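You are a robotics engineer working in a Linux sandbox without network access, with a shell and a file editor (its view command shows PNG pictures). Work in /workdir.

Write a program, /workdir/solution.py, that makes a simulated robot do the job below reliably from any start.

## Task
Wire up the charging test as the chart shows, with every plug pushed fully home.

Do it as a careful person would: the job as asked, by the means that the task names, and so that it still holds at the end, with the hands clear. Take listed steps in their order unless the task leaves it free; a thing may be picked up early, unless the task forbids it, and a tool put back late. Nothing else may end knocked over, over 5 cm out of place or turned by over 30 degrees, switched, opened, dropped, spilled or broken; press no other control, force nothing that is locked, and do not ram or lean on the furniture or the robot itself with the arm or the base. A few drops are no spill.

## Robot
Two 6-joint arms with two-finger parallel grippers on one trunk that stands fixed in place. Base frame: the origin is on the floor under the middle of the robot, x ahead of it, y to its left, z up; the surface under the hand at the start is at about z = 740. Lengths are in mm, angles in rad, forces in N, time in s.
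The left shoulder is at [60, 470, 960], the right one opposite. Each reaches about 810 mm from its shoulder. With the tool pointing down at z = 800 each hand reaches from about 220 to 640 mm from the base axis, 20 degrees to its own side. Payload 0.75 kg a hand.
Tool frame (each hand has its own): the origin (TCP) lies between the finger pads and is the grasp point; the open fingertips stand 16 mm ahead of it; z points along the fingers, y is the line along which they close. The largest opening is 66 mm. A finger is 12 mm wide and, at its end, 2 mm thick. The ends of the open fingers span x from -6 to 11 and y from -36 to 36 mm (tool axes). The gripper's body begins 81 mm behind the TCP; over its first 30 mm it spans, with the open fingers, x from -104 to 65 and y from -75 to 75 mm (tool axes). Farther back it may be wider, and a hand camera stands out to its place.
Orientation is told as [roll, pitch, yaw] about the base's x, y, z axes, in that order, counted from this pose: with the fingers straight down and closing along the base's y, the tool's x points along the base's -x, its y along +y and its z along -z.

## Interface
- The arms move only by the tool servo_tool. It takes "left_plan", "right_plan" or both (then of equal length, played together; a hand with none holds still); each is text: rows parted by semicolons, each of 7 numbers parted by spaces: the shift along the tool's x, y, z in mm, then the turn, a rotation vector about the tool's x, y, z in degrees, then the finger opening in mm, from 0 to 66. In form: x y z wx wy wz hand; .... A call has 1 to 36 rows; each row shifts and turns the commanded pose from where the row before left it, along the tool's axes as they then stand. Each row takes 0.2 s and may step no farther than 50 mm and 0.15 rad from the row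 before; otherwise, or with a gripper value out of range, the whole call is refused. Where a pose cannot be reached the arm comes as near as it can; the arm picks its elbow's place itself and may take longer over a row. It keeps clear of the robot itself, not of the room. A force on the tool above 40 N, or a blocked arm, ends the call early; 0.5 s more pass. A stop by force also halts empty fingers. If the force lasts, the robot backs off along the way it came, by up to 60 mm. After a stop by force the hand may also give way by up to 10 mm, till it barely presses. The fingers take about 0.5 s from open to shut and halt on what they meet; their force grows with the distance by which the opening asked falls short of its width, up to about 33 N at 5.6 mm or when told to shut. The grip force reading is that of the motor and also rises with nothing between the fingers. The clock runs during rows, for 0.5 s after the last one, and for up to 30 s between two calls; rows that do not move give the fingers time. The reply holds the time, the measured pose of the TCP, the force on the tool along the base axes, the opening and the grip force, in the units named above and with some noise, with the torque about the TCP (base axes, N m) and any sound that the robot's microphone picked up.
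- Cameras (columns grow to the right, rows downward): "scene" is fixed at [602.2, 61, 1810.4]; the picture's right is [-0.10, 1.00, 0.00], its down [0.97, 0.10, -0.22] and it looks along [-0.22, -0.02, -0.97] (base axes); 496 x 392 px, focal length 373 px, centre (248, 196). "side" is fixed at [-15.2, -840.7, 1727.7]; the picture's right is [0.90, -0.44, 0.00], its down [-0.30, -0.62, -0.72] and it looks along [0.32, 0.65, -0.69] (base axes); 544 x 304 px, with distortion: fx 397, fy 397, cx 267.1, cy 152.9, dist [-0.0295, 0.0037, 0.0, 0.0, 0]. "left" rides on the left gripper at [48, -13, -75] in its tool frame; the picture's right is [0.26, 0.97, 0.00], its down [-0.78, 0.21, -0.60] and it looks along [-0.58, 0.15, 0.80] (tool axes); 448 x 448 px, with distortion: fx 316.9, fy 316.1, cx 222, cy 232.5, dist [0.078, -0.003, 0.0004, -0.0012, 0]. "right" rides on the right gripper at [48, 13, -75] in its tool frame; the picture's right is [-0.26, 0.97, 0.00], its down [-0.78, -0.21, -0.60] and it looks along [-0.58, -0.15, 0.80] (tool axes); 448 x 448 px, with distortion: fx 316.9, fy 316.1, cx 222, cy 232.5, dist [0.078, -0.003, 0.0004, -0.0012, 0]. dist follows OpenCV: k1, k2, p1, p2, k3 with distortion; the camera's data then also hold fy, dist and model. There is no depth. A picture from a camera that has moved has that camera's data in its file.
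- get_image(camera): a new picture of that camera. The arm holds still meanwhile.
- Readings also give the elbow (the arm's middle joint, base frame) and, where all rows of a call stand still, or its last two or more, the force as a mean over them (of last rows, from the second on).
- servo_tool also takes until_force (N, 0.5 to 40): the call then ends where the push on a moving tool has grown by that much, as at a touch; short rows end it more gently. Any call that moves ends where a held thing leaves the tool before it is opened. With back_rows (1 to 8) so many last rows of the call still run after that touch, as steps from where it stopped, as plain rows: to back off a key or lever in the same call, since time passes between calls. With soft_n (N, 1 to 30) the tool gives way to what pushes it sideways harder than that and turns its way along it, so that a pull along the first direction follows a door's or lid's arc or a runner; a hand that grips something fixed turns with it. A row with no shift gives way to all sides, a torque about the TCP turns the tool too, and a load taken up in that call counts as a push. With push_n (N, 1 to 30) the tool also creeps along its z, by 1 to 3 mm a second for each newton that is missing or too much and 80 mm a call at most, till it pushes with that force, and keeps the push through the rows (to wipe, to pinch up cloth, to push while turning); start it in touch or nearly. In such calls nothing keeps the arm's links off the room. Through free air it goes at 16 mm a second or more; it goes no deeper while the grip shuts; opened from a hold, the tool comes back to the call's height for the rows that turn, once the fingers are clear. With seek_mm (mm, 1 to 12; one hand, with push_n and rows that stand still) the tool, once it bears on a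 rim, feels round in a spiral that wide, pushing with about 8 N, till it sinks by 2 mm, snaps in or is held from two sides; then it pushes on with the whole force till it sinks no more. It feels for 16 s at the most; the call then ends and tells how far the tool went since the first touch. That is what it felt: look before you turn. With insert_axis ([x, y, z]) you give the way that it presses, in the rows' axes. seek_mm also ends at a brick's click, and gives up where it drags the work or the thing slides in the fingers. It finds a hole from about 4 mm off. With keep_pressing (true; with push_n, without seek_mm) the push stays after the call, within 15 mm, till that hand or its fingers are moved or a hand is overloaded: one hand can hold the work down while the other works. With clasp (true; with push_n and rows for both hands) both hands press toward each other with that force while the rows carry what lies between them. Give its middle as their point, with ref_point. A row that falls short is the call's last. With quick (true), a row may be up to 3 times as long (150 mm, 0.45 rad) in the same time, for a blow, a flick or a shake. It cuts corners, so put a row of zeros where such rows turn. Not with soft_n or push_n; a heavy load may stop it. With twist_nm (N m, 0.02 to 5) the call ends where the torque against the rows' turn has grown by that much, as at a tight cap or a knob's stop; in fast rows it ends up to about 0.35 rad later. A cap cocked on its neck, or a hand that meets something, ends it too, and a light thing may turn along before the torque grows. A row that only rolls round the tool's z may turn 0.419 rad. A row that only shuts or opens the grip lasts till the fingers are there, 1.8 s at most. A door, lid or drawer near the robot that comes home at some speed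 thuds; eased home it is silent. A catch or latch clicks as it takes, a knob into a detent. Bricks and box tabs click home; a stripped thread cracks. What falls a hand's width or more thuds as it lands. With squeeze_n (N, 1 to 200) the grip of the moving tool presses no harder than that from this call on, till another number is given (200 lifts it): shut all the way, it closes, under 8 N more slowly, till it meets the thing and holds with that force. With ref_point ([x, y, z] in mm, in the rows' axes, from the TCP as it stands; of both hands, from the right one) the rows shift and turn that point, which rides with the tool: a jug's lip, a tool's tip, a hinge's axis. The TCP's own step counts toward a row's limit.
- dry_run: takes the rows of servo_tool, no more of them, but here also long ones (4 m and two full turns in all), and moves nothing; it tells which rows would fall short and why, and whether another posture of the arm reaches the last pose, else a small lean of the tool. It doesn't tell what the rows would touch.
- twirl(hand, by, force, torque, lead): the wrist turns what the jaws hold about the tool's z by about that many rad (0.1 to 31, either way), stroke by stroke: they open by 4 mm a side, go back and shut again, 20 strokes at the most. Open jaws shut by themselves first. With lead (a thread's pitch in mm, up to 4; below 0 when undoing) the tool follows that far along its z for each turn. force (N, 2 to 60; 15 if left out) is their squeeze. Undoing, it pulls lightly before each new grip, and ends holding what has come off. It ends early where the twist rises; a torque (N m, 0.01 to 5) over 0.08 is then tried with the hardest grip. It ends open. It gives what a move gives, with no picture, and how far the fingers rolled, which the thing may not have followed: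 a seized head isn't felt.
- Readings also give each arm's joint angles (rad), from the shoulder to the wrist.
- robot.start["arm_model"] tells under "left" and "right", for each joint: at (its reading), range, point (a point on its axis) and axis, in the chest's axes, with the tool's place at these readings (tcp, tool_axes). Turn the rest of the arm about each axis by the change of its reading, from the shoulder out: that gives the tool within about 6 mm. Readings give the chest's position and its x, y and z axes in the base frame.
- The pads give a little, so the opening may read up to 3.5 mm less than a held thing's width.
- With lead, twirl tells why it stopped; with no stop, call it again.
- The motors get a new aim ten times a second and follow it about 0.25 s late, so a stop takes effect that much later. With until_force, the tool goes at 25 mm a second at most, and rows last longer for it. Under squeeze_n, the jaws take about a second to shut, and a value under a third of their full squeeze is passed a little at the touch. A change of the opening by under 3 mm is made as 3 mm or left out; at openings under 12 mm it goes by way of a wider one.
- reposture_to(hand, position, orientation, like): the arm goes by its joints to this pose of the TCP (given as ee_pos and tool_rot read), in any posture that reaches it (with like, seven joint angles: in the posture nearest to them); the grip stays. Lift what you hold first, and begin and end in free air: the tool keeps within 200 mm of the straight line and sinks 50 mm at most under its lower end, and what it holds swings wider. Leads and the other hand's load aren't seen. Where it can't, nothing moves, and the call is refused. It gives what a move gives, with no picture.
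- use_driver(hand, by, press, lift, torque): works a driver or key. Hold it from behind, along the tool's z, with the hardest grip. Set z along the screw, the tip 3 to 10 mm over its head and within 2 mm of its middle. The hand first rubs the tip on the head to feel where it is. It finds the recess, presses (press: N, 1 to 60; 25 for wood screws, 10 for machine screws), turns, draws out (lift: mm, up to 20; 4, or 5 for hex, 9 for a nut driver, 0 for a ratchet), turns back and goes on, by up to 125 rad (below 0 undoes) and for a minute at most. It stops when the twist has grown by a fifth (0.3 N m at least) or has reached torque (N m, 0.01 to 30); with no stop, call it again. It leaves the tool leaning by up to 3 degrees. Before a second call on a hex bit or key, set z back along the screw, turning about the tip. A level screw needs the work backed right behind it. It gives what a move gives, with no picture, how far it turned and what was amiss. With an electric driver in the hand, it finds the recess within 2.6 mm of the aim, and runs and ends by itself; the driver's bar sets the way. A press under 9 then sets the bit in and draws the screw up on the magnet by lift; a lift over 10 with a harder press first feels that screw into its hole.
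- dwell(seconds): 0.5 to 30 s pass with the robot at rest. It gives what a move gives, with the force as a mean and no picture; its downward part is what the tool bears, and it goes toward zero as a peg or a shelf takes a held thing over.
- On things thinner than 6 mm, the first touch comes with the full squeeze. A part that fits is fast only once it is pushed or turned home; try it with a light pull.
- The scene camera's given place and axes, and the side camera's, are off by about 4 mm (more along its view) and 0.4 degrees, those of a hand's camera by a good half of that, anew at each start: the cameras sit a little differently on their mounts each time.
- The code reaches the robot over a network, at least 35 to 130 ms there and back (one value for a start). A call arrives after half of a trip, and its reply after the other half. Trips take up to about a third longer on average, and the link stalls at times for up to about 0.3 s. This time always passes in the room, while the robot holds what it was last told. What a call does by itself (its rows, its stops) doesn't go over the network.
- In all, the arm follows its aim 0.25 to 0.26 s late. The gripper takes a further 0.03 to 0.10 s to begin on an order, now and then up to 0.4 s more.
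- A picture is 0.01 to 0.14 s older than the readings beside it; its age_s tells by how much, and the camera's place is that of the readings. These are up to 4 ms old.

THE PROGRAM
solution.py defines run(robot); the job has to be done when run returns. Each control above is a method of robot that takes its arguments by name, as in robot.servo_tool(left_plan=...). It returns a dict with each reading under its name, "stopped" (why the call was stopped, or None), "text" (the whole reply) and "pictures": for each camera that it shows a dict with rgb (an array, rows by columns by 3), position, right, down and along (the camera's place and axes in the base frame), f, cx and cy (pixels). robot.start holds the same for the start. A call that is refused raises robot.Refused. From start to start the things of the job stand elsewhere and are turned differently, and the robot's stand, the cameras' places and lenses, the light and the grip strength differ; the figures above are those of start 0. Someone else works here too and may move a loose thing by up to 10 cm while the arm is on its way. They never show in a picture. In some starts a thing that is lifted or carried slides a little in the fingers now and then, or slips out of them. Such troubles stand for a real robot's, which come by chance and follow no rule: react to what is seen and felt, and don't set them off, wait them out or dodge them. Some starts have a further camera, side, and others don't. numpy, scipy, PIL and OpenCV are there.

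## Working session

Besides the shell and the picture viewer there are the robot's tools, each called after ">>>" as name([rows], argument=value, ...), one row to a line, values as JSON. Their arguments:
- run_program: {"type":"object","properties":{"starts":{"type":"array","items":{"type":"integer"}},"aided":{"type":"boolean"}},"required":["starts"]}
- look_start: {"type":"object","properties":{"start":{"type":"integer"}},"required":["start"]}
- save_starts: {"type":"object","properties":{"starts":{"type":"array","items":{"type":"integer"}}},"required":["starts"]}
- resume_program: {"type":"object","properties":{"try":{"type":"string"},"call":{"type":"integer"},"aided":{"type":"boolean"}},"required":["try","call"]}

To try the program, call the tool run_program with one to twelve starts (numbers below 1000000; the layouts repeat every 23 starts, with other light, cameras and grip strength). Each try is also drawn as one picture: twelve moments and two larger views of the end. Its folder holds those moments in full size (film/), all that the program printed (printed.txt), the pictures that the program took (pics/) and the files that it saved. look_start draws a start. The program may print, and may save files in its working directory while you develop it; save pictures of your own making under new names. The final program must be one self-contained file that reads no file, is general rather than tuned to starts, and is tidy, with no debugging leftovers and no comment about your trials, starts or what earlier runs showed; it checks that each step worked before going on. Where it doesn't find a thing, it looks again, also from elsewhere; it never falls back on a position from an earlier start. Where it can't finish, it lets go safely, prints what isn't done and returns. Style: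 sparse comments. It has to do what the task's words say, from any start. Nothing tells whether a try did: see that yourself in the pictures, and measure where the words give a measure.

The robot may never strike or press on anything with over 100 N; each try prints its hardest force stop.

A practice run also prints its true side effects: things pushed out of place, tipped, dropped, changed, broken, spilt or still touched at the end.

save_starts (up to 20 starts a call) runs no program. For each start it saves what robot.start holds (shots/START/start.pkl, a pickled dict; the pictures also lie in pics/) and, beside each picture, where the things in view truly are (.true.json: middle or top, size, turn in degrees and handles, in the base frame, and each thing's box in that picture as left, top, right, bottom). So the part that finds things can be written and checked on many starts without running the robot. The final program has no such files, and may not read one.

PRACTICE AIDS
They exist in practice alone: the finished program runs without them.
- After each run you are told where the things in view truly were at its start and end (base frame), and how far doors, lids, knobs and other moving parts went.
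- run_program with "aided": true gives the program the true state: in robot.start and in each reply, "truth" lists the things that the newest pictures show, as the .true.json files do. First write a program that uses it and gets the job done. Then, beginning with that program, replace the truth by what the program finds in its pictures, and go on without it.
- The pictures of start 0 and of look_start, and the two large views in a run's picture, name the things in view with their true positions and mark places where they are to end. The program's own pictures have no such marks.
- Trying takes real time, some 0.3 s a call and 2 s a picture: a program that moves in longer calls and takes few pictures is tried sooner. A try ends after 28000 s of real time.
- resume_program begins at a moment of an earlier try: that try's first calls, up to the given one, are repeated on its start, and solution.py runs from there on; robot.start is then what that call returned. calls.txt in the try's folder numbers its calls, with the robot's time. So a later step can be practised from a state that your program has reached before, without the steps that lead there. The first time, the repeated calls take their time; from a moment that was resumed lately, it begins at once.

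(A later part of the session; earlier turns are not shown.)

```bash
cd /workdir; cat src/d_find.py
```

```text
# ---------------------------------------------------------------- finding things

def find_row(view, floor):
    """How well the coloured devices match a picture, and the bench's place (x, y, z, yaw) in the base frame."""
    cell, (red, green, blue) = 4.0, np.moveaxis(view.soft, 2, 0)
    red, blue = (c / np.median(c / (green + 1)) for c in (red, blue))
    tints = {"red": red - 2 * green + np.minimum(blue, green), "green": green - np.maximum(red, blue),
             "yellow": np.minimum(red, green) - blue - np.abs(red - green), "blue": blue - 0.5 * (red + green)}
    level = np.maximum(np.maximum(red, green), blue) + 25
    xs, ys = np.arange(0, 1100, cell), np.arange(-1000, 1000, cell)
    uv = view.project(np.stack([*np.meshgrid(xs, ys, indexing="ij"), np.full((len(xs), len(ys)), floor + 45)], -1))
    maps = {k: np.clip(view.sample(uv, (t / level).astype(np.float32)) / 0.15 - 0.3, 0, 1) * view.shows(uv)
            for k, t in tints.items()}
    tops = [(k, 74, y, 74, 36) for k, y in PHONES.items()] + [("blue", 42, -218, 42, 42)]
    best = (-np.inf, None)
    for yaw in np.radians(np.arange(-30, 31, 2.0)):
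        local = np.stack(np.meshgrid(np.arange(-90, 91), np.arange(-110, 111), indexing="ij"), -1) * cell
        local, total = local @ turn(yaw)[:2, :2], 0
        for colour, x, y, a, b in tops:
            out = (np.abs(local - [x, y]) - [a, b]).max(-1)
            rim, around = (out < 0) & (out > -9), (out > 5) & (out < 18)
            kernel = (rim / rim.sum() - around / around.sum()).astype(np.float32)
            total = total + cv2.filter2D(maps[colour], -1, kernel, borderType=cv2.BORDER_CONSTANT) / len(tops)
        i, j = np.unravel_index(total.argmax(), total.shape)
        if total[i, j] > best[0]:
            best = float(total[i, j]), np.array([xs[i], ys[j], floor, yaw])
    return best


def sharpness(view, points):
    """Pixels per mm on the bench in the worst direction, less for a slanting look."""
    J = view.slopes(points)[..., :2]
    squares, area = (J * J).sum((-1, -2)) / 2, J[..., 0, 0] * J[..., 1, 1] - J[..., 0, 1] * J[..., 1, 0]
    least = np.sqrt(np.maximum(squares - np.sqrt(np.maximum(squares ** 2 - area ** 2, 0)), 0))
    return least * unit(view.pose[0] - points)[..., 2] * view.shows(view.project(points))


def choose_stations(cell, height):
    """Few hand poses whose pictures together show the bench in front of the devices: (arm, pose, y in view)."""
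    cells = np.array([[x, y, 0.0] for x in range(-290, 10, 20) for y in range(-480, 461, 20)] +
                     [[x, y + d, SOCKET_Z] for _, y, _ in SOCKETS.values() for x in (-35, -15, 5) for d in (-15, 0, 15)] * 2)
    options = []
    for arm in cell.arms.values():
        view = cell.frame(arm, View(cell.robot.start["pictures"][arm.name]))
        view.free = cv2.erode(view.free, np.ones((21, 21), np.uint8), borderValue=0)
        for x, y, tilt, yaw in itertools.product((-280, -220, -160, -100), range(-120, 481, 40), (-20, -8, 4, 16),
                                                 np.radians([0, -30, -60, -90])):
            pose = np.array([x, y * arm.side, height]), lean(tilt, yaw * arm.side)
            if arm.links.room(arm.postures(pose)[0]) > 0.2:
                view.pose = chain(pose, cell.belief.mount(arm))
                options.append((arm, pose, np.sqrt(np.clip((sharpness(view, cells) - 0.35) / 0.45, 0, 1))))
    gains, chosen = np.array([option[2] for option in options]), []

    def best(others):
        return int(np.maximum(gains, gains[others].max(0, initial=0)).sum(1).argmax())

    while len(chosen) < 10 and gains[chosen].max(0, initial=0).mean() < 0.99:
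        chosen.append(best(chosen))
        for i in 2 * list(range(len(chosen))):
            chosen[i] = best(chosen[:i] + chosen[i + 1:])
    log("stations", len(options), [(options[i][0].name, options[i][1][0]) for i in chosen], gains[chosen].max(0).mean())  #D
    stations = [(*options[i][:2], cells[gains[i] > 0.9, 1].mean()) for i in chosen]
    return sorted(stations, key=lambda s: (s[0].name, s[1][0][1] * s[0].side))


class Layer:
    """One picture laid flat on the bench, a cell per mm: how orange, how dark and how sharply seen."""
    CORNER, EXTENT = np.array([-360.0, -560.0]), (400, 1120)

    def __init__(self, view, solids):
        cells = np.dstack([np.moveaxis(np.indices(self.EXTENT), 0, -1) + self.CORNER, np.full(self.EXTENT, 3.0)])
        uv, coarse, self.view = view.project(cells), cells[2::4, 2::4], view
        behind = hidden(coarse.reshape(-1, 3), view.pose[0], solids + [[-3] * 3, [3] * 3]) | within(coarse.reshape(-1, 3), solids, 3)
        maps = np.dstack([sharpness(view, coarse), behind.reshape(coarse.shape[:2])])
        sharp, behind = np.moveaxis(cv2.resize(maps, self.EXTENT[::-1]), 2, 0)
        seen = view.shows(uv) & (behind < 0.5)
        self.quality = cv2.GaussianBlur(sharp, (0, 0), 6).astype(np.float32) * seen
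        flat = view.sample(uv, view.soft)
        bare = flat[seen & (cells[..., 0] > -250)]
        white = np.median(bare, 0) + 1 if len(bare) else np.ones(3, np.float32)
        view.soft, flat = view.soft * white.mean() / white, flat * white.mean() / white
        grey = np.where(seen, flat.max(2), 0)
        around = cv2.morphologyEx(grey, cv2.MORPH_CLOSE, np.ones((25, 25), np.uint8))
        self.orange = np.clip(orange(flat) / (flat[..., 0] + 20) / 0.28 - 0.2, 0, 1) * seen
        off_bench = np.clip(3 - 4 * around / white.mean(), 0, 0.6)
        self.dark = np.clip((around - grey) / (around + white.mean()) / 0.25 - 0.3, off_bench, 1) * seen * (1 - self.orange)
        self.flat = flat  #D

    @classmethod
    def index(cls, points):
        i = np.clip((points[..., :2] - cls.CORNER).round().astype(int), 0, np.array(cls.EXTENT) - 1)
        return i[..., 0], i[..., 1]

    def behind(self, points):
        """The cells that lie behind these points as the camera sees them."""
        eye = self.view.pose[0]
        return self.index(points + (points - eye) * (points[..., 2:] - 3) / (eye[2] - points[..., 2:]))

    def strangers(self, plug):
        """A map that is 1 where something other than this plug and its cord shows, 0 where nothing does, else NaN."""
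        own = np.zeros(self.EXTENT, np.uint8)
        body, cord = (np.array(self.behind(points), np.int32).T[:, ::-1].copy()
                      for points in (plug_corners(plug.kind, plug.pose, 1.2), plug.cord[:45]))
        cv2.fillConvexPoly(own, cv2.convexHull(body), 1)
        cv2.polylines(own, [cord], False, 1, 7)
        cv2.polylines(own, [cord[:4]], False, 1, 10)
        nose = self.behind(placed(np.array([plug.half * EX, (plug.half + plug.nose) * EX]), plug.pose))
        cv2.polylines(own, [np.array(nose, np.int32).T[:, ::-1].copy()], False, 1, round(2 * plug.half[1]))
        shows = np.maximum(self.orange * (1 if plug.kind == "round" else 1 - own), (self.dark - 0.33) * (1 - own))
        shows = cv2.dilate((shows > 0.3).astype(np.float32), np.ones((3, 3), np.uint8))
        return np.where((self.quality < 0.3) | (own > shows), np.nan, shows)


class Plug:
    def __init__(self, kind, pose, score=1.0, socket=None):
        self.kind, self.pose, self.score, self.socket = kind, pose, score, socket
        self.cord = self.mate = None
        self.half, _, self.nose = PLUGS[kind]

    def tail(self):
        return self.pose[0] - self.pose[1][:, 0] * self.half[0]

    def upright(self):
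        return abs(self.pose[1][2, 2]) > 0.7

    def level(self):
        return self.pose[0], turn(heading(self.pose[1]))

    def across(self):
        return 2 * self.half[1 if self.upright() else 2]

    def near(self, other):
        alike = (self.kind == "round") == (other.kind == "round")
        return alike and norm(self.pose[0] - other.pose[0]) < 8 and self.pose[1][:, 0] @ other.pose[1][:, 0] > 0.8

    def solid(self):
        return np.array([self.pose[0] - self.half, self.pose[0] + self.half])


def contrast(view, kind, pose):
    """How well a plug's outline parts its colour from the surroundings, from 0 to 1."""
    uv, normals = view.edges(*plug_outline(view, kind, pose))
    ok, size = view.shows(uv), view.focal[0] / norm(pose[0] - view.pose[0])
    if ok.mean() < 0.4:
        return 0.0
    inner, outer, far = (view.sample((uv + normals * d)[None, ok], view.soft)[0]
                         for d in (0.8 + 0.5 * size, -0.8 - 0.5 * size, -2 - 3 * size))
    if kind == "round":
        core = view.sample(view.project(placed(np.mgrid[-13:13:3, -2:3:2, 0:1].reshape(3, -1).T, pose))[None], view.soft)[0]
        filled = np.clip(4 - 5 * np.percentile(core.mean(1), 80) / np.percentile(far.mean(1) + 1, 70), 0, 1)
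        step = np.minimum((outer.mean(1) - inner.mean(1)) / (0.45 * np.median(far) + 5), filled)
    else:
        step = (orange(inner) / (inner[:, 0] + 20) - np.maximum(orange(outer) / (outer[:, 0] + 20), 0)) / 0.22
    return float(np.clip(step, 0, 1).mean())


def identify(view, kind, place, yaw, slack=2.0, search=0):
    """The plug of a kind, lying flat or on its side, that best explains the picture at a place."""
    found, R = [], np.kron(np.eye(2), turn(yaw))
    doubt = R @ np.diag(spread([slack, slack, 0.6], [2, 0.8, 8]) ** 2) @ R.T
    for roll in (0,) if kind == "round" else (0, 1):
        pose = np.r_[place[:2], PLUGS[kind][0][2 - roll]], turn(yaw) @ rod(EX * roll * math.pi / 2)
        pose = fit_plug(view, kind, pose, doubt, (5, 4, 3, 2, 2) if search else (3, 2, 2), search)[0]
        found.append(Plug(kind, pose, contrast(view, kind, pose) * (1 - 0.1 * roll)))
    return max(found, key=lambda plug: plug.score)


def cheapest_pairs(costs, count, missing):
    """The cheapest choice of count pairs (row, column) in which no index occurs twice."""
    @functools.lru_cache(None)
    def solve(free, left):
        if not left or len(free) < 2:
            return missing * left, ()
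        options = [solve(free[1:], left)]
        for j in free[1:]:
            pair = min((free[0], j), (j, free[0]), key=lambda p: costs[p])
            if costs[pair] < missing:
                total, rest = solve(tuple(k for k in free[1:] if k != j), left - 1)
                options.append((total + costs[pair], (pair, *rest)))
        return min(options)

    return solve(tuple(range(len(costs))), count)


class Survey:
    """The loose plugs on the bench and the cords between them, from pictures taken above it."""
    LENGTH, STEP = 296.0, 3.0

    def __init__(self, layers):
        self.layers, self.quality = layers, np.array([layer.quality for layer in layers])
        self.colours = {False: np.array([layer.orange for layer in layers]), True: np.array([layer.dark for layer in layers])}
        best = self.quality.argmax(0)[None]
        self.mosaic = {black: np.take_along_axis(maps, best, 0)[0] for black, maps in self.colours.items()}
        self.clutter = np.maximum(*self.mosaic.values())

    def blobs(self, black):
        """Places and headings of things shaped like a plug with a cord at one end."""
        grid, scores = np.moveaxis(np.indices((81, 81)), 0, -1) - 40.0, []
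        yaws = np.radians(np.arange(0, 360, 10))
        for side, yaw in itertools.product((8,) if black else (11, 8), yaws):
            x, y = np.moveaxis(grid @ turn(yaw)[:2, :2], 2, 0)
            y = np.abs(y)
            zones = [(1.0, (np.abs(x) < 13) & (y < side - 4)), (-0.6, (np.abs(x) < 13) & (y > side) & (y < side + 4)),
                     (0.15, (x < -17) & (x > -30) & (y < 1.5)), (-0.25, (x < -18) & (x > -26) & (y > 5) & (y < 9)),
                     (-0.3 - 0.35 * black, (x > 17 + 10 * black) & (x < 23 + 17 * black) & (y < 4))]
            scores.append(cv2.filter2D(self.mosaic[black], -1, sum(w * z / z.sum() for w, z in zones).astype(np.float32)))
        scores = np.array(scores)
        best = scores.max(0)
        peaks = np.argwhere((best > 0.55) & (best == cv2.dilate(best, np.ones((17, 17), np.uint8))))
        peaks = sorted(map(tuple, peaks), key=lambda p: -best[p])[:18]
        return [(p + Layer.CORNER, yaws[scores[:, p[0], p[1]].argmax() % len(yaws)]) for p in peaks]

    def candidates(self, kinds, closer):
        """For each thing that may be a plug, what it would be as either end of a lead; closer looks overrule."""
        found = []
        for place, yaw in self.blobs("round" in kinds):
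            cells = Layer.index(place + oval(0, 0, 16, 16))
            view = max(self.layers, key=lambda layer: layer.quality[cells].min() + layer.quality[cells].mean()).view
            ends = [identify(view, kind, place, yaw) for kind in kinds]
            if max(end.score for end in ends) > 0.45 and all(norm(ends[0].pose[0] - other[0].pose[0]) > 9 for other in found):
                found.append([next((seen for was, seen in closer if was.kind == end.kind and was.near(end)), end) for end in ends])
            log("   candidate", place, round(math.degrees(yaw)), [(round(p.score, 2), p.upright()) for p in ends])  #D
        return found

    def cord_at(self, points, z, black):
        """How much the pictures speak for a cord at these places and this height."""
        eyes = np.array([layer.view.pose[0] for layer in self.layers])[:, None]
        flat = points + (points - eyes[..., :2]) * (z - 3) / (eyes[..., 2:] - z)
        cells = np.arange(len(eyes))[:, None], *Layer.index(flat)
        weight = self.quality[cells] ** 8
        return ((self.colours[black][cells] * weight).sum(0) + 0.6e-5) / (weight.sum(0) + 1e-5)

    def trace(self, plug, ends):
        """The best smooth cord of the right length from a plug to each of the ends: its cost and its points."""
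        bends = np.radians([-24, -16, -10, -5, 0, 5, 10, 16, 24])
        place, way, cost = plug.tail()[None, :2], np.array([heading(plug.pose[1]) + math.pi]), np.zeros(1)
        rise, trail, best = plug.pose[0][2] - 4, [], []
        for length in np.arange(self.STEP, self.LENGTH + 40, self.STEP):
            z = 3 + rise * math.cos(min(length / 130, 1) * math.pi / 2) ** 2
            way = (way[:, None] + bends).ravel()
            place = np.repeat(place, len(bends), 0) + self.STEP * np.c_[np.cos(way), np.sin(way)]
            cost = (cost[:, None] + 5 * bends ** 2).ravel()
            order = np.argsort(cost)
            cell = np.c_[place / 1.5, way / 0.17][order].round().astype(int) @ [1000000, 1000, 1]
            keep = order[np.unique(cell, return_index=True)[1]]
            cost[keep] += 2 * (1 - self.cord_at(place[keep], z, plug.kind == "round")) ** 2
            keep = keep[np.argsort(cost[keep])[:1500]]
            keep = keep[cost[keep] < cost[keep[0]] + 16]
            place, way, cost = place[keep], way[keep], cost[keep]
            trail.append((place, z, keep // len(bends)))
            short = (length - self.LENGTH + 0.25 * rise) / (8 if plug.socket else 4)
            if len(trail) == 45:
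                best = [(min(50 + cost[0], 70), len(trail), 0)] * len(ends)
            for i, end in enumerate(ends if length > 200 else ()):
                total = cost + (norm(place - end.tail()[:2]) / 2.5) ** 2 + (wrap(way - heading(end.pose[1])) / 0.3) ** 2
                best[i] = min(best[i], (total.min() + 8 * math.log(1 + short ** 2 / 8), len(trail), total.argmin()))
        cords = []
        for _, count, i in best:
            points = []
            for places, z, parents in trail[count - 1::-1]:
                points.append([*places[i], z])
                i = parents[i]
            cords.append(np.array([plug.tail(), *points[::-1]]))
        return [option[0] for option in best], cords

    def leads(self, kinds, count, seated, before, closer):
        """Pairs the plugs up by their cords and by what lay there before; gives (end, end, margin) for each lead."""
        ends = [[plug if plug.kind == kind else None for kind in kinds] for plug in seated] + self.candidates(kinds, closer)
        plugs = [max(filter(None, options), key=lambda plug: plug.score) for options in ends]
        traces = [self.trace(plug, plugs) for plug in plugs]
        cords = np.array([trace[0] for trace in traces]).reshape(len(plugs), len(plugs))
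        cords[:, :len(seated)] = cords[:len(seated)].T - 40
        cords[:len(seated)] = cords[:, :len(seated)].T
        costs, olds = np.full(cords.shape, np.inf), []
        for old in before:
            places = [{i for i, plug in enumerate(plugs) if plug.near(end)} for end in old]
            olds += [places] * all(places)
        for i, j in itertools.permutations(range(len(ends)), 2):
            a, b = ends[i][0], ends[j][1]
            if a and b and not (a.socket and b.socket) and norm(a.tail() - b.tail()) < self.LENGTH:
                memory = sum((0, 10, -8)[bool(c & {i, j}) + bool(d & {i, j})] for c, d in olds)
                costs[i, j] = (cords[i, j] + cords[j, i]) / 2 + 30 * (2 - a.score - b.score) + memory
        total, chosen = cheapest_pairs(costs, count, 75)
        leads = []
        for i, j in chosen:
            others, a, b = costs.copy(), ends[i][0], ends[j][1]
            others[i, j] = others[j, i] = np.inf
            a.cord, b.cord = traces[i][1][j], traces[j][1][i]
            a.mate, b.mate = b, a
            for end in (a, b):
                if end.socket and len(end.cord) > 60:
                    end.mate.cord = end.cord[::-1]
            leads.append((a, b, cheapest_pairs(others, count, 75)[0] - total))
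            log("  lead", *[(p.socket or p.pose[0][:2].round(), round(math.degrees(heading(p.pose[1]))), round(p.score, 2)) for p in (a, b)], "cost %.0f margin %.0f" % (costs[i, j], leads[-1][2]))  #D
        sketch(self, leads)  #D
        return leads

    def litter(self, plug, poses):
        """Area in square mm of other plugs and cords around each place where a plug could be laid."""
        clutter, points = self.clutter.copy(), np.mgrid[-40:32:2, -22:23:2, 0:1].reshape(3, -1).T
        for line, width in ((plug.cord[:30], 7), (np.array([plug.tail(), 2 * plug.pose[0] - plug.tail()]), 19)):
            cv2.polylines(clutter, [np.array(Layer.index(line), np.int32).T[:, ::-1].copy()], False, 0, width)
        return [4 * clutter[Layer.index(placed(points, pose))].sum() for pose in poses]


class Surroundings:
    """The space near a plug that other plugs and cords may take up: what no picture shows to be empty."""

    def __init__(self, survey, plug, seated):
        points = np.mgrid[-130:131:2, -130:131:2, 2:56:2].reshape(3, -1).T + at_height(plug.pose, 0)[0]
        aloft = sum((norm(points - other.tail()) < 170 for other in seated), np.zeros(len(points)))
        points = points[(points[:, 0] < -3) & ((points[:, 2] < 11) | (aloft > 0))]
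        shown = np.zeros(len(points), bool)
        for layer in sorted(survey.layers, key=lambda layer: -layer.quality[Layer.index(plug.pose[0])]):
            state = layer.strangers(plug)[layer.behind(points)]
            points, shown = points[state != 0], (shown | (state == 1))[state != 0]
        stub = np.mgrid[-45:31:2, -2:3:2, -4:3:2].reshape(3, -1).T
        self.points = np.vstack([points[shown], *(other.tail() + stub for other in seated)])
        self.weights = 0.025 + 0.04 * ((self.points[:, 0] > -75) & (self.points[:, 2] > 15))

    def in_jaws(self, tool, width, opening):
        """About how many mm of cord the fingers would meet as they come in along their axis and shut."""
        x, y, z = placed(self.points, inverse(tool)).T
        depth, y = PINCH[2] - z, np.abs(y)
        swept = (depth > -2) & (depth < 55) & (np.abs(x - PINCH[0] + 0.085 * depth) < 6 + 0.29 * depth)
        return self.weights @ (swept & (y < opening / 2 + 2.5 + 0.435 * depth) & ((y > width / 2 - 2) | (depth < 8)))

    def over(self, plug, pose):
        """About how many mm of cord lie over a plug that is to be lifted from this pose."""
        x, y, z = placed(self.points, inverse(pose)).T
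        return self.weights @ ((x > -plug.half[0] - 8) & (x < plug.half[0] + plug.nose + 3) & (np.abs(y) < plug.half[1] + 3) & (z > 0))
```

```bash
cd /workdir; cat src/e_hand.py
```

```text
# ---------------------------------------------------------------- handling plugs

LIFT, STAND_OFF, CORD = 62.0, 28.0, 4.0


class Grasp:
    """The tool's pose in the level frame of a plug that it pinches, on the body or so many steps down the cord.

    A plug that stands on its side is rolled by an angle as it is laid down, so that it falls flat.
    """

    def __init__(self, plug, tilt, flip=0, along=-2.0, space=7.0, steps=0, roll=0.0):
        R = lean(tilt, math.pi * flip)
        self.pose = np.array([along, 0, 3.9 * abs(math.sin(math.radians(tilt))) - 2.7]) - R @ PINCH, R
        self.plug, self.steps, self.width = plug, steps, CORD if steps else plug.across()
        self.opening, self.roll, self.mess = self.width + 2 * space, roll, 0.0
        self.cost = 0.08 * (40 - tilt) + flip + 0.15 * abs(along + 2) + 0.3 * (7 - space)
        if steps:
            self.cost += 0.15 * steps + (3 if plug.upright() else 7)
            dx, dy, _ = plug.cord[steps - 2] - plug.cord[steps + 2]
            spot = np.r_[plug.cord[steps, :2], 3.3], turn(math.atan2(dy, dx))
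            self.pose = chain(inverse(plug.level()), chain(spot, self.pose))
        self.how = tilt, flip, along, space, steps  #D

    def tool(self):
        return chain(self.plug.level(), self.pose)

    def among(self, surroundings):
        self.mess = surroundings.in_jaws(self.tool(), self.width, self.opening)
        self.cost += 1.5 * self.mess

    def slack(self, pose):
        """Whether the plug can be at this pose without tugging at its other end, if that is plugged in."""
        mate = self.plug.mate
        if not (mate and mate.socket):
            return True
        then, now = (norm(placed(PINCH, chain(p, self.pose))[:2] - mate.tail()[:2]) for p in (pose, self.plug.level()))
        return then < max(now + 1, 225 - 2.3 * self.steps)

    def fits(self, arm, pose=None):
        """Whether the arm has room to hold the plug so at a pose, by default where it lies."""
        tool = chain(pose or self.plug.level(), self.pose)
        return max(map(arm.links.room, arm.postures(tool))) > 0.06 and arm.cell.clear(arm, tool, self.opening, self.plug.socket)


class Way:
    """One arm's way to take a plug, slide it out, lift it and bring it to a goal."""

    def __init__(self, arm, grasp, out, goal):
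        goal = goal[0] + EZ * 2.5 * abs(grasp.roll), goal[1] @ rod(EX * grasp.roll)
        self.arm, self.grasp, self.out, self.goal, self.cost = arm, grasp, out, goal, math.inf
        if all(grasp.slack(pose) and grasp.fits(arm, shifted(pose, EZ * z)) for z in (0, 15, 30) for pose in (goal, out)):
            route = [backed(grasp.tool(), 40), grasp.tool()]
            route += [chain(pose, grasp.pose) for pose in (out, at_height(out, LIFT), at_height(goal, LIFT), goal)]
            ease, self.posture = max(((arm.ease(route, q), q) for q in arm.postures(raised(route[0]))), key=lambda o: o[0])
            if ease > 0.06:
                self.cost = grasp.cost + 20 * max(0, 0.25 - ease)


def holders(cell, grasps):
    """The arms and grasps that can take a plug where it lies, the best first."""
    return [(arm, grasp) for grasp in sorted(grasps, key=lambda grasp: grasp.cost) for arm in cell.arms.values() if grasp.fits(arm)]


def best_way(options, goal, outs=None):
    """The cheapest way for one of the holders; outs are (cost, pose) from which the plug may be lifted."""
    best = None
    for arm, grasp in options:
        if best and grasp.cost >= best.cost:
            break
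        for extra, out in (outs or [(0, grasp.plug.level())]) if grasp.fits(arm, goal) else ():
            way = Way(arm, grasp, out, goal)
            way.cost += extra / (1 + grasp.steps / 8)
            if way.cost < math.inf:
                best = way if not best or way.cost < best.cost else best
                break
    return best


def ways_out(plug, surroundings):
    """Poses to slide a plug to before it is lifted, with a cost for what lies over it there."""
    start, outs = plug.level(), []
    for slide in [0 * EX] + [-unit(start[1][:, 0] + EX * k) * far for k in (0, 1.5) for far in (28, 50, 75)]:
        pose = shifted(start, slide + EZ * 2 * slide.any())
        outs.append((0.6 * surroundings.over(plug, pose) + 0.04 * norm(slide), pose))
    return sorted(outs, key=lambda out: out[0])


class Hold:
    """A plug in a hand; held is its pose in the tool frame."""

    def __init__(self, arm, grasp, held):
        self.cell, self.arm, self.plug, self.width, self.held = arm.cell, arm, grasp.plug, grasp.width, held
        self.reach, self.pops = self.plug.half[0] + self.plug.nose, self.cell.pops

    def pose(self):
        return chain(self.arm.pose(), self.held)

    def tool(self, pose):
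        return chain(pose, inverse(self.held))

    def lost(self):
        return self.arm.width < self.width - 4.5

    def move(self, *poses, **how):
        reply = self.arm.move(*map(self.tool, poses), **how)
        if self.lost():
            raise Trouble("the plug slipped out of the fingers")
        return reply

    def carry(self, *poses, step):
        self.move(*poses, step=step, rest=1)
        if self.cell.pops > self.pops:
            raise Trouble("another plug was pulled out")

    def look(self, mm=0.0, degrees=()):
        """Finds where the hand is against the devices and, within that play, how the plug lies in the fingers."""
        view, pose = self.cell.frame(self.arm, self.cell.picture(self.arm.name)), self.pose()
        if mm:
            pose = self.refit(view, pose, spread(mm, degrees))
            self.held = chain(inverse(self.arm.pose()), pose)
        view.cover(plug_corners(self.plug.kind, pose), 3)
        self.cell.absorb(view, self.arm)

    def refit(self, view, before, play):
        R = np.kron(np.eye(2), before[1])

        def fit(sigma, reaches):
            return fit_plug(view, self.plug.kind, before, R @ np.diag(sigma ** 2) @ R.T, reaches)[::2]

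        pose, share = fit(play, (6, 4, 3, 2, 2))
        log("   hand %.2f" % share, show(gap(pose, before)), "w", self.arm.width)  #D
        if share < 0.7:
            slid = fit(spread([4, 0.5, 2], [2, 8, 2]), (22, 14, 8, 4, 2, 2))
            log("   wide %.2f" % slid[1], show(gap(slid[0], before)))  #D
            if slid[1] > max(share + 0.2, 0.85 if self.plug.kind == "round" and share > 0.35 else 0.55):
                pose, share = slid
        snap(view, "hand", [plug_outline(view, self.plug.kind, pose)[0]])  #D
        if share < 0.35:
            raise Trouble("the plug cannot be made out in the fingers")
        return pose

    def facing(self, socket, depth, aside=np.zeros(3)):
        """The plug's pose with its tip that deep in a socket."""
        return chain(self.cell.belief.socket(socket), (EX * (depth - self.reach) + aside, np.eye(3)))

    def tip(self, socket):
        """Where the tip is in the socket's frame."""
        return chain(inverse(self.cell.belief.socket(socket)), chain(self.pose(), (EX * self.reach, np.eye(3))))[0]

    def back_phone(self, socket, aside):
        """Slides a phone that sits forward in its cradle against the back stop."""
        belief, part = self.cell.belief, SOCKETS[socket][2]
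        if part and belief.phones()[part - 1, 0] < -2:
            log("back phone", belief.phones()[part - 1])  #D
            self.move(self.facing(socket, -4, aside))
            self.move(self.facing(socket, 0, aside), step=1.5, push=3, ramp=2)
            belief.x[1 + 3 * part] = 0
            belief.loosen(part, [1.5, 0.5, 0.005])
            self.move(self.facing(socket, 0, aside), step=2.5, push=5, ramp=2)
            log("backed", self.tip(socket))  #D
            self.move(self.facing(socket, -7), step=4, ramp=2)
            self.look()

    def touch(self, socket, aside):
        """Lines the tip up just before the socket and goes on, without a push, till it is held back."""
        tip = placed(EX * self.reach, self.held)
        self.arm.settle(self.tool(self.facing(socket, -3.5, aside)), tip, 0.7, 3, (0.25, 1, 1))
        log("  lined", self.tip(socket) - aside)  #D
        for depth in (2.0, 5.0, 8.0):
            self.move(self.facing(socket, depth, aside), step=1.2, learn=False)
            log("  touch", depth, self.tip(socket) - aside, self.arm.force)  #D
            if self.tip(socket)[0] - aside[0] < depth - 0.8:
                break

    def press(self, socket, inside=False):
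        """Pushes harder for as long as the plug goes in; tells whether it seems to be home."""
        snaps, depths = self.cell.snaps, []
        for force in (10, 15, 19, 23, 27, 31):
            reply = self.move(shifted(self.pose(), EX * 0.8), push=force, ramp=3 if force == 10 else 2)
            depths.append(self.tip(socket)[0])
            log("   press", force, self.tip(socket), self.arm.force)  #D
            if self.cell.snaps > snaps:
                return True
            if reply["stopped"] or force >= 19 and not inside and depths[-1] < depths[0] + 0.06 * force - 0.25:
                break
        return depths[-1] > max(depths[0] + 4, self.plug.nose - 1)

    def insert(self, socket):
        """Sets the tip on the socket and pushes the plug home; after a miss it backs off and aims anew.

        Pictures tell least about the plug's distance from the camera; the depth at which a miss ends makes up for that.
        """
        beyond, snaps, black = 0.0, self.cell.snaps, self.plug.kind == "round"
        for attempt, aim in enumerate(pairs(0, 0, 0, 0, 0, -1, 0, 1, 1.2, 0, -1.2, 0, 0, -2, 0, 2)):
            if not attempt or black:
                self.move(self.facing(socket, -STAND_OFF), step=25, ramp=2 * self.arm.load.any(), rest=1)
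                self.look(0.5, [1, 2, 1])
            self.move(self.facing(socket, -15), self.facing(socket, -7), step=8, ramp=2 * self.arm.load.any())
            self.look(0.3 * (not black), [0.5, 1.5, 0.5])
            tool = self.tool(self.facing(socket, self.plug.nose - 2 + beyond))
            if self.arm.ease([tool]) < 0.02 or not self.cell.clear(self.arm, tool, self.width, socket):
                raise Trouble("the plug sits askew in the fingers")
            sight = placed(EX * self.reach, self.pose()) - self.cell.belief.camera(self.arm)[0]
            aside = np.r_[0, aim] + beyond * EX + np.clip(0.7 * beyond * sight / sight[0], -2.5, 2.5) * [0, 1, 1]
            self.back_phone(socket, aside)
            self.touch(socket, aside)
            log("  tap aim", aside)  #D
            if self.cell.snaps > snaps or self.press(socket):
                return
            beyond += (np.clip(self.tip(socket)[0] - 1.3, -4, 7) - beyond) / (attempt + 1) ** 0.5
        raise Trouble("the plug does not go in")

    def release(self):
        """Drops the push, opens the fingers and draws them back."""
        arm = self.arm
        if arm.load.any():
            arm.move(arm.pose(), ramp=4)
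        arm.grip(self.width + 11)
        arm.move(backed(arm.pose(), 36), step=12, rest=1)

    def lay(self, pose):
        self.move(at_height(self.pose(), LIFT), at_height(pose, LIFT), shifted(pose, EZ * 8), step=25)
        self.move(shifted(pose, EZ * 1.5), step=3)
        self.release()


def pinch(arm, grasp):
    """Closes in along the fingers on a plug that has just been seen, and shuts them."""
    cell, plug, take = arm.cell, grasp.plug, grasp.tool()
    arm.settle(backed(take, 13), within=1.8, tries=3)
    arm.move(shifted(take, EZ * 2.5), step=3)
    arm.settle(shifted(take, EZ * 2.5), within=1.4, tries=2, axes=(1, 1, 0.4))
    arm.move(take, step=1.3, learn=False)
    if placed(PINCH, arm.pose())[2] > placed(PINCH, take)[2] + 1.2 and arm.force[2] < 9:
        arm.move(shifted(take, -EZ * 0.7), learn=False)
    miss, held = np.abs(placed(PINCH, chain(inverse(take), arm.pose())) - PINCH), inverse(grasp.pose)
    if norm(miss * [1, 0.8, 1]) > 5:
        raise Trouble("the fingers did not come down around the plug")
    if not grasp.steps:
        view, R = cell.frame(arm, cell.picture(arm.name)), np.kron(np.eye(2), plug.level()[1])
        doubt = R @ np.diag(spread([1.2, 1.2, 0.7], [1, 0.5, 2]) ** 2) @ R.T
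        pose, _, share = fit_plug(view, plug.kind, plug.pose, doubt, (7, 4, 3, 2, 2))
        log("  at miss %.1f share %.2f" % (norm(miss), share), show(gap(pose, plug.pose)), show(gap(arm.pose(), take)), arm.force)  #D
        snap(view, "at", [plug_outline(view, plug.kind, pose)[0]])  #D
        if share < 0.3:
            raise Trouble("the plug is not between the fingers")
        place, R = chain(inverse(arm.pose()), (pose[0], turn(heading(pose[1]))))
        held = place * [1, 0, 1], rod(EY * unrod(R @ held[1].T)[1]) @ held[1]
    arm.grip(0)
    log("  width", arm.width, grasp.width)  #D
    return Hold(arm, grasp, held)
```

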